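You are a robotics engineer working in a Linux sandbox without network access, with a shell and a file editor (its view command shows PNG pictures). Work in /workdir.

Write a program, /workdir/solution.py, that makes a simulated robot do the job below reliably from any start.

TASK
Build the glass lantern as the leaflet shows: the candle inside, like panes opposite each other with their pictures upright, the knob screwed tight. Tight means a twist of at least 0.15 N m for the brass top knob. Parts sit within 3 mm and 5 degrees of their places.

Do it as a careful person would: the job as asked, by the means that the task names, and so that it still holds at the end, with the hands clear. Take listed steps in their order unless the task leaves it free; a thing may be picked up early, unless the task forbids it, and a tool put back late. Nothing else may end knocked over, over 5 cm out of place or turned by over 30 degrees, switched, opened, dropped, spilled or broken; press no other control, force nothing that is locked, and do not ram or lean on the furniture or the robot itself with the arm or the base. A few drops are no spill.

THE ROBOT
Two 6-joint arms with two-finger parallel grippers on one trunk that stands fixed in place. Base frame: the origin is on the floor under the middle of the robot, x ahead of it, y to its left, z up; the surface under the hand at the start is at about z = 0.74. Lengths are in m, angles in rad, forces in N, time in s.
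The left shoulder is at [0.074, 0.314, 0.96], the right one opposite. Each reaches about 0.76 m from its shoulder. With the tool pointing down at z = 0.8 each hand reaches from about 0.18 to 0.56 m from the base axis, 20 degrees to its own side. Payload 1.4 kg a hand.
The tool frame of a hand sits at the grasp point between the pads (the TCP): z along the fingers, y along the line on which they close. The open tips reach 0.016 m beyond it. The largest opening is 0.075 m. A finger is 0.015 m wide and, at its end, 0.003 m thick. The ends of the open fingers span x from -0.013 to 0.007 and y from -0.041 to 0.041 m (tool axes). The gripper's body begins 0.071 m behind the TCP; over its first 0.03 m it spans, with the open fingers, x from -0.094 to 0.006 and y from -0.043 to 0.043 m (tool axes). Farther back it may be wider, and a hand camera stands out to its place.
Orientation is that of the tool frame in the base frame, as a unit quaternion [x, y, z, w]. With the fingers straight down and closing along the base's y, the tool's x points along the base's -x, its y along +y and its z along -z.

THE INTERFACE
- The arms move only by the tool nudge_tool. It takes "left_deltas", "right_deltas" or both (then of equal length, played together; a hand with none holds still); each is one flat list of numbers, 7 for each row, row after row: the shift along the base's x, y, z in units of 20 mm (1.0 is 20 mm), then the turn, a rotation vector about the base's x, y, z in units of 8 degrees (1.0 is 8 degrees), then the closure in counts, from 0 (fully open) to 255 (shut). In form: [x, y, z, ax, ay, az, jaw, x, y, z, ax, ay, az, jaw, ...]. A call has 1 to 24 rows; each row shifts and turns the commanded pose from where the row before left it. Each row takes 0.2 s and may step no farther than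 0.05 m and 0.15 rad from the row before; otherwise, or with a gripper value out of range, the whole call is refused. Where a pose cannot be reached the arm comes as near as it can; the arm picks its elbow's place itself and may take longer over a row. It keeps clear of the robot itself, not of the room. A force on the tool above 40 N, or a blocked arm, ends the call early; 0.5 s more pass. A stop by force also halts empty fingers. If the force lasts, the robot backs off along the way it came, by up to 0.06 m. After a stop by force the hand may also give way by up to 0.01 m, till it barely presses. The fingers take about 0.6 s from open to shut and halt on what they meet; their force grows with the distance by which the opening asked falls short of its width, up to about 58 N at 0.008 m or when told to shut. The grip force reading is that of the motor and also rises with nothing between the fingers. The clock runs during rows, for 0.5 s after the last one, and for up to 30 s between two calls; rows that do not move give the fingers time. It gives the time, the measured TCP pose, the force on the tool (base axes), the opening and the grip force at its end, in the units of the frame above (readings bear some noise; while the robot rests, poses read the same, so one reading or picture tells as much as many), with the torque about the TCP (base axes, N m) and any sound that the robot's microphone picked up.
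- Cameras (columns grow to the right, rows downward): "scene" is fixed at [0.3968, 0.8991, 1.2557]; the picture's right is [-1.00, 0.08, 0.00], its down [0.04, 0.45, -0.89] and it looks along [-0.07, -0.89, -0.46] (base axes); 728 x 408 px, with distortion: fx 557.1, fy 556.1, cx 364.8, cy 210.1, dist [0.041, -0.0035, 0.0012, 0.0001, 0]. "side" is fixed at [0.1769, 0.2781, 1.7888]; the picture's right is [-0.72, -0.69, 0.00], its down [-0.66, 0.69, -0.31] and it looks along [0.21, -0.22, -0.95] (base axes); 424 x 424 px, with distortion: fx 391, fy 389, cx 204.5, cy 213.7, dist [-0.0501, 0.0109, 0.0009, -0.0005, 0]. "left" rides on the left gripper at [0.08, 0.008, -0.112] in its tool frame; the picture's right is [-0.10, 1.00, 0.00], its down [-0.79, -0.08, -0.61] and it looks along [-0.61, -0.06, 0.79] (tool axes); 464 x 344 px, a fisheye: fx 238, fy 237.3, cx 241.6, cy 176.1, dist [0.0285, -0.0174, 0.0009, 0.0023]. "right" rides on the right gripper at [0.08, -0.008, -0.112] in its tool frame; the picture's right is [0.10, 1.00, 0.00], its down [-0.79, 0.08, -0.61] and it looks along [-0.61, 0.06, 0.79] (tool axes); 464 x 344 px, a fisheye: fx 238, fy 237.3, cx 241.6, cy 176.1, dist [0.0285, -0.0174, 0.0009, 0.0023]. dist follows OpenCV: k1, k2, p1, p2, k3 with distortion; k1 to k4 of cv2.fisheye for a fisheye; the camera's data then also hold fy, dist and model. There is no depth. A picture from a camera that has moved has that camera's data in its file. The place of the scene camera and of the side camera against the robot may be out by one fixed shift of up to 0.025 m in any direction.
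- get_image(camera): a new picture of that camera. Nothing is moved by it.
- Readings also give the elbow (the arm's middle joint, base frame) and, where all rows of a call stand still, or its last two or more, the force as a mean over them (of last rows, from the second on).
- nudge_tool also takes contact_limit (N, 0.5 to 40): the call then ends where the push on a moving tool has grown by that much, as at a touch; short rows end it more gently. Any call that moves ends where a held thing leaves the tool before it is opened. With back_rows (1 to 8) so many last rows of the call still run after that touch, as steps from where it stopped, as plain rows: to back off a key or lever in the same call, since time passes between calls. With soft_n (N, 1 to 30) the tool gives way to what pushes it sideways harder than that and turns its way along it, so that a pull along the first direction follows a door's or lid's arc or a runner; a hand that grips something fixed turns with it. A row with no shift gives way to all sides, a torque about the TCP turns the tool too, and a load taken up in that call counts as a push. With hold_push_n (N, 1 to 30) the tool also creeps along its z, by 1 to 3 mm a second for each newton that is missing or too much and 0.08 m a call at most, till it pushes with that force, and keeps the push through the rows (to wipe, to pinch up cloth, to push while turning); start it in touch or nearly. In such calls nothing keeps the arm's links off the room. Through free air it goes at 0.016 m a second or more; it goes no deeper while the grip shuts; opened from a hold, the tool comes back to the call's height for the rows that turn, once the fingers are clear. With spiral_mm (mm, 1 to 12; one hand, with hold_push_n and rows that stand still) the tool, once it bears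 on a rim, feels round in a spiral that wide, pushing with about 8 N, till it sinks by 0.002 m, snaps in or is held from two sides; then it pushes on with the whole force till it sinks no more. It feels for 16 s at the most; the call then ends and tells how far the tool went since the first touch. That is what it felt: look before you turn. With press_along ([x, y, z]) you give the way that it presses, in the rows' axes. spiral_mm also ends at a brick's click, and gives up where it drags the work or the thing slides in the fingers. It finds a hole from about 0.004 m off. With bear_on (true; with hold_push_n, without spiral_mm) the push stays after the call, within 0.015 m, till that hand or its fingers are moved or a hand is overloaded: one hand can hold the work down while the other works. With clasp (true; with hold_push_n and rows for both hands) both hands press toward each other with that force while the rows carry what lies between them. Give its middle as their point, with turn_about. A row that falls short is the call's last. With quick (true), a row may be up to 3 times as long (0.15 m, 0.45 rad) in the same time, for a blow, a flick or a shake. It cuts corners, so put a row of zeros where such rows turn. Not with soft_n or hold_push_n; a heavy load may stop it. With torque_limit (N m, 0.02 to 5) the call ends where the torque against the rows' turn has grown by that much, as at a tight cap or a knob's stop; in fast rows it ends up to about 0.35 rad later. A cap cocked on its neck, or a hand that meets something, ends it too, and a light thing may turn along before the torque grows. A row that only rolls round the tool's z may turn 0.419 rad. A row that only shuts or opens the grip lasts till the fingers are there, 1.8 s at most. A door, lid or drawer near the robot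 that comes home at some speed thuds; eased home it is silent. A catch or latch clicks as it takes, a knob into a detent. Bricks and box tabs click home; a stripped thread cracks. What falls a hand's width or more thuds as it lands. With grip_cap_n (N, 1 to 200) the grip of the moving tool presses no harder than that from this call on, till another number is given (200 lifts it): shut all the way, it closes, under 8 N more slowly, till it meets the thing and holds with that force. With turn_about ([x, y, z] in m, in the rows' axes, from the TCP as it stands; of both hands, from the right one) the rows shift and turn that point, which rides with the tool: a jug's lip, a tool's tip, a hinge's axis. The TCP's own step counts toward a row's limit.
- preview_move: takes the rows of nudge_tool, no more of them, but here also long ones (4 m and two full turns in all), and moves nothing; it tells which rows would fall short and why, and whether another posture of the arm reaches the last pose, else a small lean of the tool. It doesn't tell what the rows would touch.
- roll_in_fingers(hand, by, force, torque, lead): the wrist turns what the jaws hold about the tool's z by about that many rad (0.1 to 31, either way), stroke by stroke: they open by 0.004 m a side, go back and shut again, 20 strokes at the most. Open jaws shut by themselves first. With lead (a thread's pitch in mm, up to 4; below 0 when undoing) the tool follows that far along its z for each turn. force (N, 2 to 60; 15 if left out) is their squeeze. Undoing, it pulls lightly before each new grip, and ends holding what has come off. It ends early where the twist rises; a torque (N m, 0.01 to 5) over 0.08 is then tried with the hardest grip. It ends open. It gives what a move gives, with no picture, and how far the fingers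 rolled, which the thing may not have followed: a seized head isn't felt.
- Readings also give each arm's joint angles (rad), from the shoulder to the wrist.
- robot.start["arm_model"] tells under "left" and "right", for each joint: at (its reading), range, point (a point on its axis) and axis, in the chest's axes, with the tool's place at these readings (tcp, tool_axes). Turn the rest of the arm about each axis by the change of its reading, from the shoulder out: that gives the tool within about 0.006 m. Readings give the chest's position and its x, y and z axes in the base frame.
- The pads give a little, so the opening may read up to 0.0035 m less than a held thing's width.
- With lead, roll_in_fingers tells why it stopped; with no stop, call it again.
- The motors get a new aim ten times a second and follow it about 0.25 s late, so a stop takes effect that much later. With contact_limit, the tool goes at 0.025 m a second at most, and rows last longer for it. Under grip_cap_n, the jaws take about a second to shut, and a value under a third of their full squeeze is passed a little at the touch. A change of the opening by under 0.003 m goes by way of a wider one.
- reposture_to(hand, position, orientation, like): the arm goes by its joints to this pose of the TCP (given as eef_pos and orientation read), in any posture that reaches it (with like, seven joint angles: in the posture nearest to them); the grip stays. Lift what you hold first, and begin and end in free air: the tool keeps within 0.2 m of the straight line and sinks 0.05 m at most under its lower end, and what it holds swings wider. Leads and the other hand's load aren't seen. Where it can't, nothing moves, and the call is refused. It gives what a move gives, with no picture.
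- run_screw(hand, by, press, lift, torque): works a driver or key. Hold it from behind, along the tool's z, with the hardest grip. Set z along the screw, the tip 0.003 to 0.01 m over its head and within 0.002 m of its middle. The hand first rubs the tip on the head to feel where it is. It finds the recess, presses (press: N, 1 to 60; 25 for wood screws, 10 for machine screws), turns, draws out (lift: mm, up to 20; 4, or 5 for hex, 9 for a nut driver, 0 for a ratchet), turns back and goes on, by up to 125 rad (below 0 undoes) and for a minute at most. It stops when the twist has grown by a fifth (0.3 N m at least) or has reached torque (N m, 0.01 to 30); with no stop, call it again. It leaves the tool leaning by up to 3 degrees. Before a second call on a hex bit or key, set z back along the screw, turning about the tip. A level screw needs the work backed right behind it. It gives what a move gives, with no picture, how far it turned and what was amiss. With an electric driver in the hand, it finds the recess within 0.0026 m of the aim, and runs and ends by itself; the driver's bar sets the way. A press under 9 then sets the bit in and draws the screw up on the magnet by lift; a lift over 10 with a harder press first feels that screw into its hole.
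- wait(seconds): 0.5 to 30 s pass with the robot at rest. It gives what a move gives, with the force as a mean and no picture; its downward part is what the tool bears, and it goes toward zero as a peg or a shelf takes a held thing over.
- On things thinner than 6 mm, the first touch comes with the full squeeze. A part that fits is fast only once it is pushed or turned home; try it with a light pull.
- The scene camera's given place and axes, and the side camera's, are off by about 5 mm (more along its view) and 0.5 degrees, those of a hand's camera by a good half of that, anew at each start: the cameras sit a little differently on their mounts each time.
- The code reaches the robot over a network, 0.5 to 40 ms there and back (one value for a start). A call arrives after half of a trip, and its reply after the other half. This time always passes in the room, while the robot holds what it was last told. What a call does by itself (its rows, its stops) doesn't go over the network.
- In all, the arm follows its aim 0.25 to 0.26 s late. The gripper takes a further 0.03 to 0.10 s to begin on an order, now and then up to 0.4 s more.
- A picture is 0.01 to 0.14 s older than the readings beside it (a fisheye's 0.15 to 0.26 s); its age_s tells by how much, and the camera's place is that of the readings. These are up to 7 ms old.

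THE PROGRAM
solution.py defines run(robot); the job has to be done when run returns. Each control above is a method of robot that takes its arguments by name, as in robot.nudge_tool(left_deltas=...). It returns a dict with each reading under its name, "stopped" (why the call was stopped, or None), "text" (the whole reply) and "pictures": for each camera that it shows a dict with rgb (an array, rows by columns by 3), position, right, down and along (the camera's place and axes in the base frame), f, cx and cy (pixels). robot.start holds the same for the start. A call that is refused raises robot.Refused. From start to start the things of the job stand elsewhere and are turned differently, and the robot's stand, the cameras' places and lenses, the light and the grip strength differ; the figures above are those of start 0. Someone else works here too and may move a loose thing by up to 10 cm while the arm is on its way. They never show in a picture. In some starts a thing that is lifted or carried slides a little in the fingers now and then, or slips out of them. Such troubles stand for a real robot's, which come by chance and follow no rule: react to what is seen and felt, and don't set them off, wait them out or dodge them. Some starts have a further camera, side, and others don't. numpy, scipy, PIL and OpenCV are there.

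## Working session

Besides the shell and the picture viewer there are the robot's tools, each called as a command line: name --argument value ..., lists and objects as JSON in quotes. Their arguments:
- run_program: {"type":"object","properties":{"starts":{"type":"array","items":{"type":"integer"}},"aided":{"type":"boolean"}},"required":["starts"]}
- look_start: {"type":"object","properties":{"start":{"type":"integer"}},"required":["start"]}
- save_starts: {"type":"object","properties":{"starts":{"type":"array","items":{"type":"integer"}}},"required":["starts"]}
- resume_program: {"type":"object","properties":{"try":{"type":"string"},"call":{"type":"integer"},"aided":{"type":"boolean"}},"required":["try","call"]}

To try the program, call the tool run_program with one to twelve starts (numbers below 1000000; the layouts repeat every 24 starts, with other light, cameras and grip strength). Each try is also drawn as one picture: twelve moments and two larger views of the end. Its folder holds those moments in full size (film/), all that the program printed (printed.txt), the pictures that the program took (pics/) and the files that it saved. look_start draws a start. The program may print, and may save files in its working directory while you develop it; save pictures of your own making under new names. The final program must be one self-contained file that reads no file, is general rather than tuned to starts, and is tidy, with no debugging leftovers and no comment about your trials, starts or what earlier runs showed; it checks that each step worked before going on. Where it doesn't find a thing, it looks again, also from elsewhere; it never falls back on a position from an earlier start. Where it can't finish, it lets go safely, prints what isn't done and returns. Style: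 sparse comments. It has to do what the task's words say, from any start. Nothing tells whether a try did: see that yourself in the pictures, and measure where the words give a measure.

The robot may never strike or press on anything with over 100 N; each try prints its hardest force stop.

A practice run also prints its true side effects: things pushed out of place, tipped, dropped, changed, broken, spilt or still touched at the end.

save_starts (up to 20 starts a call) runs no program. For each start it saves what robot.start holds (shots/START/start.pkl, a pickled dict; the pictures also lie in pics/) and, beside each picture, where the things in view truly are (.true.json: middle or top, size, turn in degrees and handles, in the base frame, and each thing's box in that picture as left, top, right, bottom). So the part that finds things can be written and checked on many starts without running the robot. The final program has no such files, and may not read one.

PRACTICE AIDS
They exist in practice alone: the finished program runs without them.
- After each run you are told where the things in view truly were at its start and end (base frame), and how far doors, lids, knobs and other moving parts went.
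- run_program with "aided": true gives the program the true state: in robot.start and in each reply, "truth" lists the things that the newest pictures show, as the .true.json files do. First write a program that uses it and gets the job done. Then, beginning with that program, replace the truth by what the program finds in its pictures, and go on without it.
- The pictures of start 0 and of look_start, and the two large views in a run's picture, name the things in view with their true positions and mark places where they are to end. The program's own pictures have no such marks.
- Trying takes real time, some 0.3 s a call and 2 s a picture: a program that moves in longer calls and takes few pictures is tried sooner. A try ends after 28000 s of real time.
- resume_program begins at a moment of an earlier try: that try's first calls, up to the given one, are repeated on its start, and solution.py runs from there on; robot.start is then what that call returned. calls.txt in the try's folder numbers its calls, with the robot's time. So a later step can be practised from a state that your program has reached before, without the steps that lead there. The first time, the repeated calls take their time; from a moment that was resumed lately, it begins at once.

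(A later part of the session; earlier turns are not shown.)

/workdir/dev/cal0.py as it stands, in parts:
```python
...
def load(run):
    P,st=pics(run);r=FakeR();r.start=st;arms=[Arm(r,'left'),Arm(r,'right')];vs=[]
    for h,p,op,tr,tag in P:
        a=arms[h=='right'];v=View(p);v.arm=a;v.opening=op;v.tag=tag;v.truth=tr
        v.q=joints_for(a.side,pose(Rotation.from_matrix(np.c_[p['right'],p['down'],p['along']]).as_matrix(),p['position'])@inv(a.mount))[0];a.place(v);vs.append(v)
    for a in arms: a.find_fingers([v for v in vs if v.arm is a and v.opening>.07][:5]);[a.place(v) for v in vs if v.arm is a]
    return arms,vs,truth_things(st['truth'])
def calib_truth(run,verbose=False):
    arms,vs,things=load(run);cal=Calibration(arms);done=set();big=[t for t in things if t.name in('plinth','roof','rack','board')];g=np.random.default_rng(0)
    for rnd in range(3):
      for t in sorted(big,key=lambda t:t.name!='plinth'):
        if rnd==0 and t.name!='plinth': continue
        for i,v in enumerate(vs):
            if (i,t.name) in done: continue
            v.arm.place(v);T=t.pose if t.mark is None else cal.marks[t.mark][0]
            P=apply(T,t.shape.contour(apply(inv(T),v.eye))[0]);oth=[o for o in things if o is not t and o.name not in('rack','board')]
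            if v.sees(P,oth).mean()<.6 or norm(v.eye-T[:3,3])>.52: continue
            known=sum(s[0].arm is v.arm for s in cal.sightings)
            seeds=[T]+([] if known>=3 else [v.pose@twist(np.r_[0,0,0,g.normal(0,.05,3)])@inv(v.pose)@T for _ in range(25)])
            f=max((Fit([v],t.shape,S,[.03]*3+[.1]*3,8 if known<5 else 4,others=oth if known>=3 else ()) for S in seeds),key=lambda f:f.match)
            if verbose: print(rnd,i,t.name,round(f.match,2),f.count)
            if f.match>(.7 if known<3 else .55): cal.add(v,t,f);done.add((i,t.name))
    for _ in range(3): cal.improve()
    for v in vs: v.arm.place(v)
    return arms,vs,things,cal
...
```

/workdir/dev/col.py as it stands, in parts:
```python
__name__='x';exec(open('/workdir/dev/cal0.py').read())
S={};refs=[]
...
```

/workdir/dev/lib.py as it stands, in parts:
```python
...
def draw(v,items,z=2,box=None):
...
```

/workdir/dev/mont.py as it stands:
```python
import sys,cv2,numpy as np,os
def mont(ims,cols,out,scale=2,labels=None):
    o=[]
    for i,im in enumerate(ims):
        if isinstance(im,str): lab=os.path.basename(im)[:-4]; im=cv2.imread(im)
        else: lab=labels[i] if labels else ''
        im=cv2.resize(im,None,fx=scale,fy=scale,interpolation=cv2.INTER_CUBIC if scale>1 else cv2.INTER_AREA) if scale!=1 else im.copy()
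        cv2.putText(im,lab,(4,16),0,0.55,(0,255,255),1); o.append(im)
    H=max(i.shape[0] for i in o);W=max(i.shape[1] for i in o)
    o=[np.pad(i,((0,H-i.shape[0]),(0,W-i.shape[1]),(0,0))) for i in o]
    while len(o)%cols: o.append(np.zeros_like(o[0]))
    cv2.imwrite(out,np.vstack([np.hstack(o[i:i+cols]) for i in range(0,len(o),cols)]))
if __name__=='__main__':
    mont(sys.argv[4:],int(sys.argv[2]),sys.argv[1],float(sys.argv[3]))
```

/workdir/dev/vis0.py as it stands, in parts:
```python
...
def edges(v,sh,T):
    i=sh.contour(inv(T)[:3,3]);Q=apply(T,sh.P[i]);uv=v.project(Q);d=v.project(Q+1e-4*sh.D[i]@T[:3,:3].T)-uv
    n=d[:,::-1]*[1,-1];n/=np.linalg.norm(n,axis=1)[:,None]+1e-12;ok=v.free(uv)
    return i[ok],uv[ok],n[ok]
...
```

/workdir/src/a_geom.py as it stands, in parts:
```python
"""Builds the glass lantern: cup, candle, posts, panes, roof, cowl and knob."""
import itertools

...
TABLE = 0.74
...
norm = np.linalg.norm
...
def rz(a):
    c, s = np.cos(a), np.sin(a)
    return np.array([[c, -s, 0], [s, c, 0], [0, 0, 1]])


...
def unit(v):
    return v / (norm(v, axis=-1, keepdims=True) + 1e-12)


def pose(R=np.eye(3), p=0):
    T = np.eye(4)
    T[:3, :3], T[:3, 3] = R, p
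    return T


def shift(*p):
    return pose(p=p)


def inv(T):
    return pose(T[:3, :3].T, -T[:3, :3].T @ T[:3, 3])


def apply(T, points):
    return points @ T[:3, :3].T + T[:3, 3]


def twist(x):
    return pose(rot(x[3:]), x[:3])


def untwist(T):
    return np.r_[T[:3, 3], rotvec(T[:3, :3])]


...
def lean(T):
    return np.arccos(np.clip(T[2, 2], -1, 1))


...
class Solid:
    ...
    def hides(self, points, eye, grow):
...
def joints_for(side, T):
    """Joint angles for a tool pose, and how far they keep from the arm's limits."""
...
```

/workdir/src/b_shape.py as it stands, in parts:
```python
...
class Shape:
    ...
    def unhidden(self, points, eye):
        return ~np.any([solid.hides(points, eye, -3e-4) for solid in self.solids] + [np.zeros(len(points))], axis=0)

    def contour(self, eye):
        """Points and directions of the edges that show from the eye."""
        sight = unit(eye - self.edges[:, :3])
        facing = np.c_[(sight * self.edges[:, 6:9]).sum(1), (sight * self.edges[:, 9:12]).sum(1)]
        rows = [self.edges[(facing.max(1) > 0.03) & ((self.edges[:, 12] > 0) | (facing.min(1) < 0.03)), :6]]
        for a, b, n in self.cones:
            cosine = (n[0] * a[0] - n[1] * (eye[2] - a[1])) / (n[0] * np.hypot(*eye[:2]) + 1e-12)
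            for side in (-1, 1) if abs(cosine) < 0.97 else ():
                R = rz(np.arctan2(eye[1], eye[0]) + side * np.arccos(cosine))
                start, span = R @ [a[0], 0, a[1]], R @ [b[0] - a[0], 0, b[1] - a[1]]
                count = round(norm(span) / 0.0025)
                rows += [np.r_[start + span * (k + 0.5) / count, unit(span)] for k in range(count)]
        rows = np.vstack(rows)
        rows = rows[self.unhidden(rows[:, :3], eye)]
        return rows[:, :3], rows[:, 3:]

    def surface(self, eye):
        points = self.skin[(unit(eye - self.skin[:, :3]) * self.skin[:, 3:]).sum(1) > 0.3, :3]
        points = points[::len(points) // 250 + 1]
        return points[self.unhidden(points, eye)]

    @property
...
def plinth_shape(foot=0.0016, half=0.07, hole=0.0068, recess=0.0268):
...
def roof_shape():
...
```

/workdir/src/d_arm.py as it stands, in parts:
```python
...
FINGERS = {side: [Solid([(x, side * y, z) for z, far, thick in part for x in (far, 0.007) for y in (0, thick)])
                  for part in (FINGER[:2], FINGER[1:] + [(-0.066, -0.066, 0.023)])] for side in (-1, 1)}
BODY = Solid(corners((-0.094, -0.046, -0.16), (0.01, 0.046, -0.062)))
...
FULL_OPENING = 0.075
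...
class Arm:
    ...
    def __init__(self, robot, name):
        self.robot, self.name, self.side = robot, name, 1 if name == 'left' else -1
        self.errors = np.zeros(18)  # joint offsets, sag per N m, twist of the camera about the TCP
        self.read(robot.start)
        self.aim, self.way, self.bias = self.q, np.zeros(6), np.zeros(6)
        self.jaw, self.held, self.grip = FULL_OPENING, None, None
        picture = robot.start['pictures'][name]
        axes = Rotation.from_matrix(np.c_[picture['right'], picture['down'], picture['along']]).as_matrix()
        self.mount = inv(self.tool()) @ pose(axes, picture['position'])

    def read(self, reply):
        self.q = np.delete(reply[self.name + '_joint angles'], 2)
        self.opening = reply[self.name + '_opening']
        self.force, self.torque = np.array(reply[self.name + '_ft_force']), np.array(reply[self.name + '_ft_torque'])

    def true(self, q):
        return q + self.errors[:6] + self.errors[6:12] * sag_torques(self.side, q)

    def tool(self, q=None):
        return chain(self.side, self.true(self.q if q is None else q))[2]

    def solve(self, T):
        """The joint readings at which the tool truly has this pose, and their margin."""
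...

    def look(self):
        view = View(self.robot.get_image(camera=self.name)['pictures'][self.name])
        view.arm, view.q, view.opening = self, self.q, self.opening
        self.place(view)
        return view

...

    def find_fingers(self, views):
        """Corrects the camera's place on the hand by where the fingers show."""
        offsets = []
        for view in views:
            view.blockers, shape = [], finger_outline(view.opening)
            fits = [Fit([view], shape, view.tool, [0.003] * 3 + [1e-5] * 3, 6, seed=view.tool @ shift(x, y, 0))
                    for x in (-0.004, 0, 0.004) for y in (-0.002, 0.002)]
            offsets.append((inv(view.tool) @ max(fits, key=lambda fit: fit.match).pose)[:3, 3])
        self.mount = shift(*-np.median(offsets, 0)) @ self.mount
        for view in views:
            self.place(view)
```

```bash
cd /workdir; python - <<'E'
import re
s=open('src/b_shape.py').read()
old=s[s.index("    def contour(self, eye):"):s.index("    def surface(self, eye):")]
new='''    def contour(self, eye):
        """Points and directions of the edges that show from the eye, and the way out of the shape at its outline."""
        sight = unit(eye - self.edges[:, :3])
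        facing = np.c_[(sight * self.edges[:, 6:9]).sum(1), (sight * self.edges[:, 9:12]).sum(1)]
        outline = facing.min(1) < 0.03
        rows = np.c_[self.edges[:, :6], (self.edges[:, 6:9] + self.edges[:, 9:12]) * outline[:, None]]
        rows = [rows[(facing.max(1) > 0.03) & ((self.edges[:, 12] > 0) | outline)]]
        for a, b, n in self.cones:
            cosine = (n[0] * a[0] - n[1] * (eye[2] - a[1])) / (n[0] * np.hypot(*eye[:2]) + 1e-12)
            for side in (-1, 1) if abs(cosine) < 0.97 else ():
                R = rz(np.arctan2(eye[1], eye[0]) + side * np.arccos(cosine))
                start, span = R @ [a[0], 0, a[1]], R @ [b[0] - a[0], 0, b[1] - a[1]]
                count = round(norm(span) / 0.0025)
                rows += [np.r_[start + span * (k + 0.5) / count, unit(span), R @ [n[0], 0, n[1]]] for k in range(count)]
        rows = np.vstack(rows)
        points, directions, faces = np.hsplit(rows[self.unhidden(rows[:, :3], eye)], 3)
        out = unit(np.cross(directions, eye - points))
        out *= np.sign((out * faces).sum(1))[:, None]
        return points, directions, out * self.unhidden(2 * (points + 0.002 * out) - eye, eye)[:, None]

'''
s=s.replace(old,new)
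open('src/b_shape.py','w').write(s)
E
cat > src/c_view.py <<'E'


# ---------------------------------------------------------------- pictures

# Ranges of hue (degrees), saturation and brightness, as logarithms against the table's colour.
COLOURS = {
    'dark': ((15, 35), (0.18, 0.46), (-2.2, -0.35)),
    'wood': ((44, 58), (0.33, 0.58), (-1.5, -0.25)),
    'board': ((48, 64), (0.19, 0.32), (-0.7, 0.5)),
    'copper': ((29, 50), (0.5, 1.1), (-1.6, 0.4)),
    'brass': ((62, 90), (0.42, 2.0), (-1.8, 0.6)),
    'wax': ((35, 100), (0.035, 0.16), (-0.3, 0.7)),
    'orange': ((12, 47), (0.48, 1.1), (-1.4, 0.1)),
    'green': ((105, 210), (0.14, 0.9), (-1.4, 0.1)),
    'table': ((-180, 360), (-1, 0.035), (-0.6, 0.3)),
}


def within(value, limits, soft):
    return np.clip(np.minimum(value - limits[0], limits[1] - value) / soft + 1, 0, 1)


def chroma(rgb):
    level = np.log(cv2.GaussianBlur(rgb.astype(np.float32), (0, 0), 0.7) + 12)
    return level[..., :2] - level[..., 1:], level[..., 1]


class View:
    """A hand camera's picture, with the camera's pose in the base frame."""

    def __init__(self, picture, arm):
        self.rgb, self.arm, self.q, self.opening = picture['rgb'], arm, arm.q, arm.opening
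        self.focal, self.centre = np.array([picture['f'], picture['fy']]), np.array([picture['cx'], picture['cy']])
        self.dist = np.r_[np.array(picture['dist'])[::-1], 1]
        self.masks = {}
        self.place()

    def place(self):
        self.tool = self.arm.tool(self.q)
        self.pose = self.tool @ twist(self.arm.errors[12:]) @ self.arm.mount
        self.eye = self.pose[:3, 3]
        self.blockers = [(FINGERS[s], self.tool @ shift(0, s * self.opening / 2, 0), 8e-4) for s in (-1, 1)]
        self.blockers.append(([BODY], self.tool, 0.006))

    @functools.cached_property
    def light(self):
        return cv2.GaussianBlur(((self.rgb / 128) ** 2.1 * 128).astype(np.float32), (0, 0), 0.6)

    @functools.cached_property
    def tones(self):
        cast, level = chroma(self.rgb)
        cast = (cast - self.arm.tint) * (self.rgb.min(2) < 245)[..., None]
        saturation = norm(cast, axis=2)
        table = level[(saturation < 0.02) & (level > np.log(120))]
        level = level - (np.percentile(table, 65) if len(table) > 2000 else np.log(200))
        return np.degrees(np.arctan2(cast[..., 1], cast[..., 0]) + 1.5) % 360 - np.degrees(1.5), saturation, level

    def mask(self, colour):
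        """How well each pixel fits the colour, from 0 to 1."""
        if colour not in self.masks:
            (hue, saturation, level), ranges = self.tones, COLOURS[colour]
            fits = within(hue, ranges[0], 5) * within(saturation, ranges[1], 0.015 + 0.1 * saturation) * within(level, ranges[2], 0.2)
            self.masks[colour] = fits.astype(np.float32)
        return self.masks[colour]

    def project(self, points):
        p = (points - self.eye) @ self.pose[:3, :3]
        r = np.hypot(p[..., 0], p[..., 1]) + 1e-12
        angle = np.arctan2(r, p[..., 2])
        bent = angle * np.polyval(self.dist, np.minimum(angle ** 2, 2.0))
        return p[..., :2] * (bent / r)[..., None] * self.focal + self.centre

    def sees(self, points, others=()):
        """Which points lie in the picture and are hidden neither by the hand nor by the other things."""
        size = np.array(self.rgb.shape[1::-1])
        off = self.project(points) - size / 2
        seen = (abs(off) < size / 2 - 4).all(1) & (norm(off, axis=1) < 245)
        for solids, T, grow in self.blockers + [(thing.shape.solids, thing.pose, 5e-4) for thing in others]:
            local, eye = apply(inv(T), points[seen]), apply(inv(T), self.eye)
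            seen[seen] = ~np.any([solid.hides(local, eye, grow) for solid in solids], axis=0)
        return seen

    @staticmethod
    def sample(image, uv, mode=cv2.INTER_LINEAR):
        uv = uv.astype(np.float32)
        return cv2.remap(image, uv[..., 0], uv[..., 1], mode, borderMode=cv2.BORDER_REPLICATE)

    def edge_near(self, uv, normals, reach, colour, outline):
        """Offset along each (outward) normal to the most likely edge, and how much that edge counts."""
        steps = np.arange(-int(reach) - 4, int(reach) + 4.01, 0.5)
        line = uv[:, None] + steps[None, :, None] * normals[:, None]
        along = normals[:, None, ::-1] * [1, -1]
        profile = sum(self.sample(self.light, line + a * along, cv2.INTER_CUBIC) for a in (-1, 0, 1)) / 3
        slope = norm(profile[:, 4:-2] - profile[:, 2:-4], axis=2)
        before, here, after = slope[:, :-2], slope[:, 1:-1], slope[:, 2:]
        offset = steps[4:-4] + 0.25 * (before - after) / np.minimum(before - 2 * here + after, -1e-6)
        strength = here / np.sqrt(profile[:, 4:-4].mean(2).clip(0) + 25)
        strength = np.minimum(strength, 1.5) * (here > before) * (here >= after) * (strength > 0.25)
        if colour:
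            fits = self.sample(self.mask(colour), line)
            inner, outer = np.maximum(fits[:, :-8], fits[:, 2:-6]), fits[:, 8:]
            strength *= (0.15 + 0.85 * inner) * np.where(outline[:, None], 1 - 0.6 * outer, 0.1 + 0.9 * outer)
        best = np.arange(len(uv)), (strength * np.exp(-0.5 * (offset / reach) ** 2)).argmax(1)
        return np.where(strength[best] > 0, offset[best], 0), np.minimum(strength[best], 1)

    def edge_terms(self, shape, T, reach, others=()):
        """Edge offsets in pixels, their weights and their slopes against a twist of T."""
        points, directions, out = shape.contour(apply(inv(T), self.eye))
        seen = self.sees(apply(T, points), others)
        points, directions, out = points[seen], directions[seen], out[seen]
        if len(points) < 12:
            return np.zeros(0), np.zeros(0), np.zeros((0, 6))
        uv = self.project(apply(T, points))
        slopes = np.stack([self.project(apply(T, points + 1e-5 * axis)) - uv for axis in np.eye(3)], 2) / 1e-5
        normals = unit(np.einsum('nij,nj->ni', slopes, directions)[:, ::-1] * [1, -1])
        slopes = np.einsum('ni,nij->nj', normals, slopes)
        sign = np.where((slopes * out).sum(1) < 0, -1, 1)[:, None]
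        found = self.edge_near(uv, normals * sign, reach, shape.colour, out.any(1))
        return *found, sign * np.c_[slopes, np.cross(points, slopes)]

    def fill(self, shape, T, shifts, others=()):
        """For each shift of the shape: how well its colour fills it and stops at its outline, and how much of it shows."""
        eye = apply(inv(T), self.eye)
        skin, (points, _, out) = shape.surface(eye), shape.contour(eye)
        halo = (points + out * 3 * norm(eye) / self.focal[0])[out.any(1)]
        parts = []
        for points in (skin[::len(skin) // 50 + 1], halo[::len(halo) // 40 + 1]):
            points = apply(T, points) + shifts[:, None]
            seen = self.sees(points.reshape(-1, 3), others).reshape(points.shape[:2])
            fits = self.sample(self.mask(shape.colour), self.project(points))
            parts += [(fits * seen).sum(1) / (seen.sum(1) + 1e-6), seen.mean(1)]
        return parts[0] - 0.7 * parts[2], np.minimum(parts[1], parts[3])


def table_tint(views):
    """The table's colour cast in one camera: the commonest nearly grey cast on the table's plane."""
    spots, casts = np.array(list(itertools.product(np.arange(0.3, 0.62, 0.01), np.arange(-0.6, 0.6, 0.01), [TABLE]))), []
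    for view in views:
        u, v = view.project(spots[view.sees(spots)]).astype(int).T
        casts.append(chroma(view.rgb)[0][v, u][(view.rgb[v, u].max(1) < 250) & (view.rgb[v, u].min(1) > 90)])
    casts, tint = np.vstack(casts), np.array([-0.02, 0.05])
    for width in (0.08, 0.05, 0.03, 0.02):
        tint = np.median(np.vstack([tint, casts[norm(casts - tint, axis=1) < width]]), 0)
    return tint


class Fit:
    """A shape's pose fitted to the edges in some views, held to a start pose within the given spread."""

    def __init__(self, views, shape, start, spread, reach=4, others=(), seed=None):
        prior = np.diag(1 / np.array(spread) ** 2)
        self.pose = start if seed is None else seed
        self.info, self.match, self.count, self.spread = np.zeros((6, 6)), 0.0, 0, np.array(spread)
        for width in [w for w in (8, 6, 5, 4, 3, 2.5, 2, 1.5, 1, 1) if w <= reach]:
            terms = [view.edge_terms(shape, self.pose, width, others) for view in views]
            offset, strength, J = (np.concatenate(part) for part in zip(*terms))
            if strength.sum() < 3:
                self.match = 0.0
                return
            weight = strength * min(1, 80 / strength.sum()) / 0.4 ** 2
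            away, step = untwist(inv(start) @ self.pose), np.zeros(6)
            for _ in range(3):
                trust = weight / (1 + ((offset - J @ step) / (0.45 * width)) ** 2)
                self.info = J.T @ (J * trust[:, None])
                step = np.linalg.solve(self.info + prior, J.T @ (trust * offset) - prior @ away)
            self.pose = self.pose @ twist(step)
            self.match = np.mean(np.minimum(2.5 * strength, 1) * np.exp(-0.5 * ((offset - J @ step) / 0.7) ** 2))
            self.count = len(offset)
        self.spread = np.sqrt(np.diag(np.linalg.inv(self.info + prior)))
E
sed -i 's/^import itertools/import functools\nimport itertools/' src/a_geom.py
python - <<'E'
s=open('/workdir/src/d_arm.py').read()
a=s.index("    def look(self):");b=s.index("    def find_fingers")
s=s[:a]+'''    def look(self):
        return View(self.robot.get_image(camera=self.name)['pictures'][self.name], self)

'''+s[b:]
s=s.replace("            self.place(view)","            view.place()")
s=s.replace("self.jaw, self.held, self.grip = FULL_OPENING, None, None","self.jaw, self.held, self.grip, self.tint = FULL_OPENING, None, None, np.zeros(2)")
open('/workdir/src/d_arm.py','w').write(s)
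s=open('/workdir/dev/cal0.py').read()
a=s.index("        a=arms[h=='right'];v=View");b=s.index("    return arms,vs,truth_things")
s=s[:a]+'''        a=arms[h=='right'];a.opening=op
        a.q=joints_for(a.side,pose(Rotation.from_matrix(np.c_[p['right'],p['down'],p['along']]).as_matrix(),p['position'])@inv(a.mount))[0];v=View(p,a);v.tag=tag;v.truth=tr;vs.append(v)
    for a in arms:
        mine=[v for v in vs if v.arm is a]
        if mine: a.find_fingers([v for v in mine if v.opening>.07][:5]);[v.place() for v in mine];a.tint=table_tint(mine)
'''+s[b:]
s=s.replace("v.arm.place(v)","v.place()")
open('/workdir/dev/cal0.py','w').write(s)
E
cat >> dev/lib.py <<'E'
PAL={'dark':(40,40,140),'wood':(0,120,200),'board':(170,220,240),'copper':(255,0,255),'brass':(0,255,255),'wax':(255,255,255),'green':(0,200,0),'table':(140,100,60)}
def classes(v):
    return np.clip(sum(v.mask(k)[...,None]*np.array(c) for k,c in PAL.items()),0,255).astype(np.uint8)
E
cat > /tmp/t.py <<'E'
__name__='x';exec(open('/workdir/dev/cal0.py').read())
ims=[]
for s,I in((24,(2,10)),(27,(4,10)),(27,(11,14)),(32,(4,12))):
    arms,vs,th=load(f'006_start{s}');print([a.tint for a in arms])
    for i in I: ims+=[vs[i].rgb[...,::-1],classes(vs[i])]
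mont(ims,4,'/workdir/v/m.png',0.9)
E
python /tmp/t.py
```

```text
[array([0.  , 0.07]), array([-0.01,  0.06])]
[array([-0.06,  0.02]), array([-0.03,  0.04])]
[array([-0.06,  0.02]), array([-0.03,  0.04])]
[array([-0.02,  0.05]), array([-0.02,  0.04])]
```

View /workdir/v/m.png

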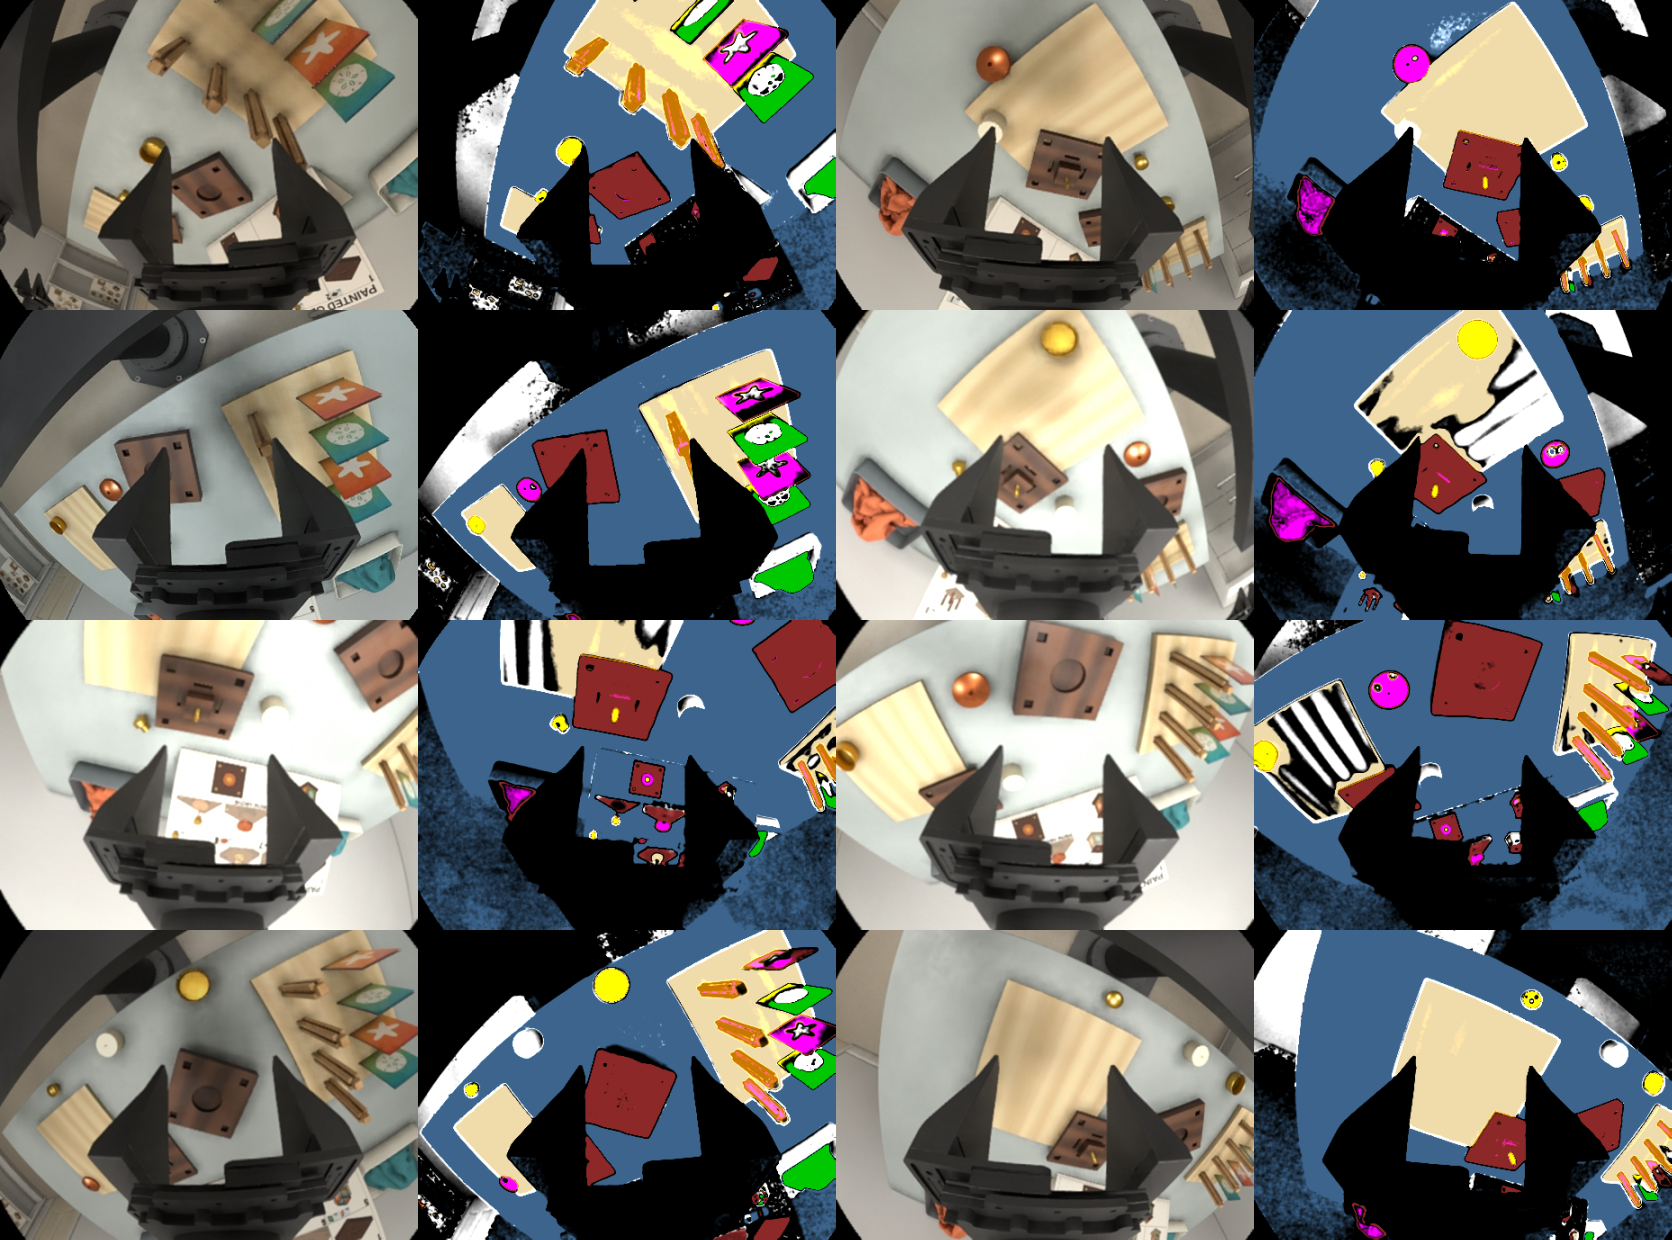

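```bash
cd /workdir; cat > /tmp/l.py <<'E'
import pickle,json,glob,numpy as np
np.set_printoptions(precision=3,suppress=True,linewidth=200)
for s in range(24):
    d={}
    for f in glob.glob(f'/workdir/shots/{s}/pics/*.true.json'):
        j=json.load(open(f));j=j if isinstance(j,list) else j.get('things',j)
        for t in j: d[t['name']]=t
    if s==0: print(list(d.values())[0])
    b=np.array(d['pane board']['centre'][:2]) if 'pane board' in d else np.zeros(2)
    o='%2d rack %.2f %.2f %4.0f'%(s,*b,d.get('pane board',{}).get('yaw',0)+90)
    for n in('roof board','lantern plinth','lantern roof','brass candle cup','stub candle','copper cowl','brass top knob'):
        t=d.get(n);o+=' | '+('%5.2f %5.2f %2.0f'%(*t['centre'][:2],t['tilt']) if t else ' '*14)
    print(o)
E
python /tmp/l.py
```

```text
{'name': 'lantern plinth', 'centre': [0.543, 0.082, 0.753], 'size': [0.14, 0.14, 0.026], 'yaw': 158.0, 'tilt': 0, 'foot_top_z': [0.74, 0.766], 'box': [78, 183, 131, 231]}
 0 rack 0.45 0.38   -3 |  0.45 -0.23  0 |  0.54  0.08  0 |  0.52 -0.15  0 |  0.40  0.10  0 |  0.55 -0.30  0 |  0.48 -0.37 15 |  0.39 -0.07  0
 1 rack 0.50 0.27    0 |  0.50 -0.33  0 |  0.41  0.02  0 |  0.57 -0.24  0 |  0.40 -0.15  0 |  0.45 -0.47 20 |  0.34 -0.39 13 |  0.35 -0.27  0
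 2 rack 0.49 0.36    3 |  0.50 -0.23  0 |  0.49  0.12  0 |  0.55 -0.19  0 |  0.35 -0.05  0 |  0.37 -0.28  0 |  0.55 -0.41  0 |  0.53 -0.06  0
 3 rack 0.45 0.32    0 |  0.45 -0.28  0 |  0.36  0.04  0 |  0.56 -0.20  0 |  0.36 -0.35  0 |  0.54 -0.08  0 |  0.36 -0.10  0 |  0.65 -0.29 94
 4 rack 0.39 0.44    2 |  0.40 -0.18  0 |  0.44  0.15  0 |  0.48 -0.06  7 |  0.27  0.13  0 |  0.32 -0.09  0 |  0.41 -0.27  0 |  0.38 -0.20  0
 5 rack 0.50 0.42    0 |  0.50 -0.18  0 |  0.42  0.07  0 |  0.55 -0.17  0 |  0.64  0.05  0 |  0.58 -0.02 90 |  0.39 -0.27  0 |  0.46 -0.32  0
 6 rack 0.49 0.39    4 |  0.50 -0.23  0 |  0.56  0.09  0 |  0.43 -0.31  0 |  0.36  0.08  0 |  0.47 -0.08  0 |  0.59 -0.36 17 |  0.66 -0.28  0
 7 rack 0.45 0.22   -2 |  0.46 -0.38  0 |  0.54 -0.01  0 |  0.51 -0.30  0 |  0.28 -0.20  0 |  0.45 -0.46  0 |  0.34 -0.47  0 |  0.57 -0.52  0
 8 rack 0.40 0.43    4 |  0.40 -0.18  0 |  0.41  0.14  0 |  0.50 -0.04  8 |  0.23  0.22  0 |  0.24  0.05  0 |  0.49 -0.29  0 |  0.23 -0.14  0
 9 rack 0.40 0.42    0 |  0.40 -0.18  0 |  0.47  0.10  0 |  0.45 -0.14  0 |  0.29 -0.01  0 |  0.23 -0.12  0 |  0.54 -0.29 19 |  0.56 -0.19  0
10 rack 0.45 0.37    0 |  0.45 -0.23  0 |  0.49  0.10  0 |  0.51 -0.10  7 |  0.47 -0.30  0 |  0.33 -0.03  0 |  0.39 -0.35 24 |  0.60 -0.28  0
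11 rack 0.45 0.34    4 |  0.45 -0.28  0 |  0.35  0.07  0 |  0.37 -0.28  0 |  0.41 -0.12  0 |  0.39 -0.42 21 |  0.57 -0.23  0 |  0.58 -0.43  0
12 rack 0.40 0.27    0 |  0.40 -0.32  0 |  0.44 -0.01  0 |  0.43 -0.23  0 |  0.29 -0.44  0 |  0.42 -0.50  0 |  0.27 -0.34  0 |  0.47 -0.40  0
13 rack 0.50 0.27    0 |  0.50 -0.33  0 |  0.51 -0.00  0 |  0.63 -0.42  0 |  0.35 -0.11  0 |  0.51 -0.29  0 |  0.54 -0.17  0 |  0.35 -0.18  0
14 rack 0.45 0.37    0 |  0.45 -0.23  0 |  0.41  0.01  0 |  0.57 -0.17  0 |  0.51 -0.37 15 |  0.54 -0.05  0 |  0.35 -0.16  0 |  0.43 -0.29  0
15 rack 0.39 0.42    1 |  0.40 -0.18  0 |  0.48  0.14  0 |  0.31 -0.29  0 |  0.47 -0.13  0 |  0.30  0.13  0 |  0.46 -0.34  0 |  0.58 -0.16  0
16 rack 0.39 0.21    5 |  0.40 -0.38  0 |  0.43 -0.05  0 |  0.42 -0.29  0 |  0.31 -0.54  0 |  0.24 -0.43  0 |  0.56 -0.47 14 |  0.30 -0.24  0
17 rack 0.45 0.37    0 |  0.43 -0.23  0 |  0.54  0.05  0 |  0.49 -0.21  0 |  0.33 -0.22  0 |  0.53 -0.37 23 |  0.29 -0.04  0 |  0.36 -0.05  0
18 rack 0.45 0.40   -3 |  0.45 -0.23  0 |  0.40  0.14  0 |  0.51 -0.15  0 |  0.35 -0.26  0 |  0.28 -0.19  0 |  0.48 -0.32  0 |  0.61 -0.33  0
19 rack 0.39 0.21    0 |  0.40 -0.38  0 |  0.36 -0.10  0 |  0.45 -0.34  0 |  0.32 -0.37  0 |  0.41 -0.55  0 |  0.33 -0.46  0 |  0.28 -0.23  0
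20 rack 0.39 0.32    5 |  0.40 -0.28  0 |  0.32  0.06  0 |  0.36 -0.20  0 |  0.30 -0.41 20 |  0.46 -0.37  0 |  0.39 -0.38  0 |  0.56 -0.26  0
21 rack 0.45 0.27    0 |  0.45 -0.33  0 |  0.36  0.02  0 |  0.50 -0.29  0 |  0.55 -0.05  0 |  0.36 -0.38  0 |  0.43 -0.48  0 |  0.33 -0.24  0
22 rack 0.49 0.43    1 |  0.50 -0.18  0 |  0.44  0.17  0 |  0.59 -0.07  0 |  0.38 -0.06  0 |  0.37  0.01  0 |  0.50 -0.30  0 |  0.58 -0.35  0
23 rack 0.45 0.32    0 |  0.43 -0.27  0 |  0.35  0.02  0 |  0.55 -0.13  6 |  0.56 -0.42 18 |  0.61 -0.30  0 |  0.47 -0.26  0 |  0.41 -0.23  0
```

```bash
cd /workdir; python - <<'E'
s=open('src/c_view.py').read()
s=s.replace('''        level = level - (np.percentile(table, 65) if len(table) > 2000 else np.log(200))
''','''        level = level - (np.percentile(table, 65) if len(table) > 2000 else np.log(200))
        clipped = (self.rgb[..., 0] > 249) & (level < cast[..., 1] - 0.03)
        saturation[clipped] = np.maximum(saturation[clipped], 0.22)
''')
s=s.replace("    'board': ((48, 64), (0.19, 0.32), (-0.7, 0.5)),","    'board': ((48, 80), (0.19, 0.32), (-0.7, 0.5)),")
open('src/c_view.py','w').write(s)
E
cat > src/f_find.py <<'E'


# ---------------------------------------------------------------- finding things

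class Thing:
    def __init__(self, name, shape, T=None):
        self.name, self.shape, self.pose, self.mark = name, shape, T, None


def grid(half, step):
    line = np.arange(-round(half / step), round(half / step) + 1) * step
    return np.array(list(itertools.product(line, line, [0])))


def blobs(views, colour, height, size, count):
    """The places on a level plane where the views show the most distinct patches of this colour and size."""
    xs, ys = np.arange(0.12, 0.8, 0.005), np.arange(-0.72, 0.7, 0.005)
    cells = np.stack(np.meshgrid(xs, ys, [height], indexing='ij'), -1).reshape(len(xs), len(ys), 3)
    total, weight = np.zeros((2, len(xs), len(ys)))
    for view in views:
        seen = view.sees(cells.reshape(-1, 3)).reshape(total.shape) / (0.3 + norm(cells - view.eye, axis=2)) ** 4
        total += seen * view.sample(view.mask(colour), view.project(cells))
        weight += seen
    inner, outer = (cv2.GaussianBlur(total, (0, 0), s) / (cv2.GaussianBlur(weight, (0, 0), s) + 1) for s in (60 * size, 160 * size))
    contrast = inner - outer
    peaks = np.argwhere((contrast >= cv2.dilate(contrast, np.ones((5, 5)))) & (contrast > 0.04))
    return [cells[i, j] for i, j in sorted(peaks, key=lambda p: -contrast[tuple(p)])[:count]]


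def filling(views, shape, T, shifts, others=()):
    scores, shown = np.moveaxis([view.fill(shape, T, shifts, others) for view in views], 1, 0)
    return (scores * shown).sum(0) / (shown.sum(0) + 0.1)


def showing(views, shape, T, count, others=(), least=0.5):
    """The views that show the shape best."""
    shown = [view.fill(shape, T, np.zeros((1, 3)), others)[1][0] for view in views]
    order = np.argsort([-part ** 2 / norm(view.eye - T[:3, 3]) for part, view in zip(shown, views)])
    return [views[i] for i in order[:count] if shown[i] > least]


def search(views, shape, guesses, half, spread, others=(), tries=2):
    """The best fit among some guesses, each of which may be off sideways by up to half."""
    found = []
    for T in guesses:
        for shifts in (grid(half, half / 4), grid(half / 4, half / 8)):
            scores = filling(views, shape, T, shifts, others)
            T = shift(*shifts[scores.argmax()]) @ T
        found.append((scores.max(), T))
    fits = [Fit(views, shape, T, spread, 5, others) for _, T in sorted(found, key=lambda item: -item[0])[:tries]]
    for fit in fits:
        fit.fill = filling(views, shape, fit.pose, np.zeros((1, 3)), others)[0]
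        fit.score = fit.match * max(fit.fill, 0)
    return max(fits, key=lambda fit: fit.score)


def yaws(place, count=6):
    return [pose(rz(a), place) for a in np.arange(count) * np.pi / 2 / count]


def sight_slab(view, place, half):
    """The plinth or the roof near a place, in a view whose pose is known only roughly: its name and its fit."""
    fits = {}
    for name, shape, foot in (('plinth', PLINTH, TABLE), ('roof', ROOF, TABLE + 0.012)):
        fit = search([view], shape, yaws([*place[:2], foot]), half, [0.02] * 3 + [0.1] * 3)
        seeds = [fit.pose @ twist([0, 0, 0, a, b, 0]) for a, b in ((0, 0), (0.07, 0), (-0.07, 0), (0, 0.07), (0, -0.07))]
        fits[name] = max((Fit([view], shape, T, [0.02] * 3 + [0.1] * 3, 5) for T in seeds), key=lambda fit: fit.match)
    return max(fits.items(), key=lambda item: item[1].match), fits
E
cat >> src/b_shape.py <<'E'


PLINTH, ROOF = plinth_shape(), roof_shape()
E
cat > /tmp/t.py <<'E'
__name__='x';exec(open('/workdir/dev/cal0.py').read())
for s in map(int,sys.argv[1:]):
    arms,vs,th=load(f'006_start{s}');T={t.name:t for t in th}
    for a in arms:
        t0=time.time();mine=[v for v in vs if v.arm is a];B=blobs(mine,'dark',TABLE+.024,.14,3);print(s,a.name,'%.1fs'%(time.time()-t0))
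        for b in B:
            n=min(('plinth','roof'),key=lambda n:norm((T[n].pose[:3,3]-b)[:2]));o='   %6s %3.0fmm '%(n,1e3*norm((T[n].pose[:3,3]-b)[:2]));t0=time.time()
            for v in showing(mine,PLINTH,shift(b[0],b[1],TABLE),4,least=.75):
                (nm,f),fs=sight_slab(v,b,.04);o+=' [%.2f %.2f %3d %2.0fdeg]'%(fs['plinth'].match,fs['roof'].match,f.count,np.degrees(lean(f.pose)))
            print(o,'%.1fs'%(time.time()-t0))
E
python /tmp/t.py 24 25 27 28 31
```

```text
24 left 0.3s
   plinth   4mm  [0.92 0.50 315  2deg] [0.93 0.53 315  2deg] [0.91 0.48 307  1deg] [0.85 0.52 356  3deg] 1.6s
     roof  13mm  [0.65 0.85 403  2deg] [0.57 0.81 441  2deg] [0.65 0.82 456  2deg] 1.2s
     roof 286mm  [0.26 0.36 425 17deg] [0.43 0.48 393 26deg] 0.8s
24 right 0.3s
   plinth  20mm  [0.87 0.51 356  0deg] [0.92 0.50 315  1deg] [0.90 0.60 341  1deg] 1.2s
     roof  12mm  [0.63 0.78 402  1deg] [0.60 0.70 423  3deg] [0.57 0.67 380  5deg] 1.2s
   plinth 229mm  [0.30 0.32 388  8deg] [0.25 0.32 412 12deg] [0.57 0.41 200 12deg] 1.2s
25 left 0.2s
   plinth   7mm  [0.84 0.50 351  1deg] [0.93 0.47 293  2deg] 0.8s
     roof  19mm  [0.63 0.77 456  1deg] [0.63 0.77 447  1deg] [0.66 0.84 396  1deg] 1.2s
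     roof 247mm  [0.26 0.35 405 16deg] 0.4s
25 right 0.2s
   plinth  23mm  [0.60 0.50 356  5deg] [0.92 0.57 305  4deg] 0.8s
     roof  15mm  [0.58 0.64 425  5deg] [0.52 0.79 451  3deg] [0.55 0.67 358  5deg] 1.2s
     roof 257mm  [0.33 0.30 315  6deg] [0.21 0.27 449 10deg] [0.27 0.32 373 16deg] [0.40 0.35 302 10deg] 1.6s
27 left 0.2s
   plinth   6mm  [0.92 0.36 299  1deg] [0.84 0.48 307  2deg] [0.89 0.56 356  3deg] 1.1s
     roof  19mm  [0.60 0.70 444  2deg] [0.67 0.84 454  0deg] [0.55 0.63 393  3deg] 1.1s
     roof 253mm  [0.28 0.35 406 14deg] 0.4s
27 right 0.2s
   plinth  24mm  [0.61 0.43 302  4deg] 0.4s
     roof  16mm  [0.60 0.83 405  4deg] [0.62 0.64 455  3deg] [0.58 0.66 377  1deg] 1.1s
     roof 272mm  [0.26 0.34 425 11deg] [0.32 0.27 315 15deg] [0.34 0.36 425 15deg] [0.26 0.38 405 10deg] 1.5s
28 left 0.3s
   plinth  25mm  [0.84 0.51 356  4deg] [0.92 0.58 315  6deg] [0.77 0.53 303  5deg] [0.96 0.51 295  6deg] 1.5s
     roof  27mm  [0.59 0.84 453  5deg] [0.65 0.86 425  6deg] [0.55 0.81 462  4deg] [0.62 0.88 373  3deg] 1.5s
     roof 252mm  [0.22 0.24 454 12deg] [0.24 0.26 442 20deg] [0.41 0.45 414 24deg] [0.40 0.40 341 10deg] 1.5s
28 right 0.2s
   plinth   8mm  [0.91 0.53 315  2deg] [0.92 0.52 315  2deg] 0.8s
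     roof  13mm  [0.59 0.82 424  7deg] [0.59 0.81 404  6deg] [0.59 0.82 453  6deg] 1.2s
     roof 231mm  [0.28 0.28 452  0deg] [0.25 0.39 425 12deg] [0.27 0.35 405 11deg] 1.2s
31 left 0.2s
   plinth  36mm  [0.64 0.48 356  7deg] [0.81 0.46 337  5deg] [0.87 0.56 356  4deg] [0.93 0.51 278  5deg] 1.6s
     roof  69mm  [0.62 0.80 460  5deg] [0.34 0.84 385  5deg] [0.61 0.43 356  5deg] 1.1s
   plinth 227mm  [0.25 0.26 434  8deg] 0.4s
31 right 0.2s
   plinth  37mm  [0.95 0.50 315  5deg] [0.57 0.38 351  6deg] [0.95 0.48 305  5deg] [0.94 0.47 282  5deg] 1.5s
     roof  15mm  [0.51 0.67 391  4deg] [0.52 0.73 391  6deg] 0.7s
     roof 307mm  [0.19 0.33 423  7deg] [0.25 0.32 403 14deg] 0.8s
```

```bash
cd /workdir; python - <<'E'
s=open('src/c_view.py').read()
s=s.replace('''        seen = self.sees(apply(T, points), others)
        points, directions, out = points[seen], directions[seen], out[seen]''','''        seen = self.sees(apply(T, points), others) & (out.any(1) | (reach < 4) | (shape.colour is None))
        points, directions, out = points[seen], directions[seen], out[seen]''')
s=s.replace("(8, 6, 5, 4, 3, 2.5, 2, 1.5, 1, 1)","(12, 8, 6, 5, 4, 4, 2.5, 2, 1.5, 1, 1)")
open('src/c_view.py','w').write(s)
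s=open('src/f_find.py').read()
a=s.index("        fit = search([view], shape, yaws");b=s.index("    return max(fits.items()")
s=s[:a]+"        fits[name] = search([view], shape, yaws([*place[:2], foot]), half, [0.02] * 3 + [0.1] * 3)\n"+s[b:]
s=s.replace("fits = [Fit(views, shape, T, spread, 5, others)","fits = [Fit(views, shape, T, spread, 8, others)")
open('src/f_find.py','w').write(s)
E
python /tmp/t.py 24 25 27 28 31 | grep -v '[0-9][0-9][0-9]mm'
```

```text
24 left 0.2s
   plinth   4mm  [0.92 0.50 315  2deg] [0.93 0.51 315  2deg] [0.91 0.43 307  1deg] [0.68 0.51 356  4deg] 0.8s
     roof  13mm  [0.58 0.85 403  2deg] [0.53 0.81 441  2deg] [0.55 0.61 458  4deg] 0.6s
24 right 0.3s
   plinth  20mm  [0.63 0.48 356  4deg] [0.92 0.55 315  1deg] [0.90 0.60 341  1deg] 0.6s
     roof  12mm  [0.55 0.67 399  3deg] [0.60 0.69 423  3deg] [0.56 0.67 393  5deg] 0.6s
25 left 0.3s
   plinth   7mm  [0.84 0.45 351  1deg] [0.93 0.47 293  2deg] 0.4s
     roof  19mm  [0.49 0.77 456  1deg] [0.58 0.77 447  1deg] [0.56 0.84 396  1deg] 0.6s
25 right 0.3s
   plinth  23mm  [0.58 0.50 356  4deg] [0.92 0.50 305  4deg] 0.4s
     roof  15mm  [0.50 0.63 426  5deg] [0.53 0.79 451  3deg] [0.55 0.66 358  5deg] 0.6s
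27 left 0.2s
   plinth   6mm  [0.92 0.53 299  1deg] [0.61 0.48 307  4deg] [0.89 0.56 356  3deg] 0.6s
     roof  19mm  [0.61 0.70 444  2deg] [0.62 0.84 454  0deg] [0.48 0.64 393  3deg] 0.6s
27 right 0.3s
   plinth  24mm  [0.61 0.46 302  4deg] 0.2s
     roof  16mm  [0.60 0.69 405  1deg] [0.62 0.62 454  3deg] [0.57 0.65 377  1deg] 0.6s
28 left 0.2s
   plinth  25mm  [0.83 0.51 356  4deg] [0.92 0.55 315  6deg] [0.68 0.52 303  5deg] [0.96 0.47 295  6deg] 0.7s
     roof  27mm  [0.59 0.84 454  5deg] [0.65 0.86 425  6deg] [0.54 0.81 462  4deg] [0.62 0.88 373  3deg] 0.8s
28 right 0.2s
   plinth   8mm  [0.91 0.50 315  2deg] [0.92 0.48 315  2deg] 0.4s
     roof  13mm  [0.59 0.66 425 10deg] [0.58 0.67 399  9deg] [0.61 0.63 454  6deg] 0.6s
31 left 0.3s
   plinth  36mm  [0.64 0.45 356  7deg] [0.69 0.46 343  5deg] [0.69 0.53 356  7deg] [0.93 0.47 278  5deg] 0.8s
     roof  69mm  [0.58 0.80 460  5deg] [0.52 0.68 380  9deg] [0.54 0.71 457  5deg] 0.6s
31 right 0.2s
   plinth  37mm  [0.95 0.49 315  5deg] [0.60 0.43 351  6deg] [0.95 0.44 305  5deg] [0.54 0.47 294 10deg] 0.8s
     roof  15mm  [0.51 0.52 390  2deg] [0.42 0.60 389  8deg] 0.4s
```

```bash
cd /workdir; cat > /tmp/t2.py <<'E'
__name__='x';exec(open('/workdir/dev/cal0.py').read())
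ims=[]
for s,k,j in((24,0,3),(24,1,0),(25,1,0),(27,0,1),(31,0,0),(31,1,3)):
    arms,vs,th=load(f'006_start{s}');T={t.name:t for t in th};a=arms[k]
    mine=[v for v in vs if v.arm is a];B=blobs(mine,'dark',TABLE+.024,.14,3);b=min(B,key=lambda b:norm(b-T['plinth'].pose[:3,3]))
    v=showing(mine,PLINTH,shift(b[0],b[1],TABLE),4,least=.75)[j];f=sight_slab(v,b,.04)[1]['plinth']
    ims.append(draw(v,[(PLINTH,f.pose)],4,520))
mont(ims,3,'/workdir/v/m.png',1)
E
python /tmp/t2.py
```

```text
(no output)
```

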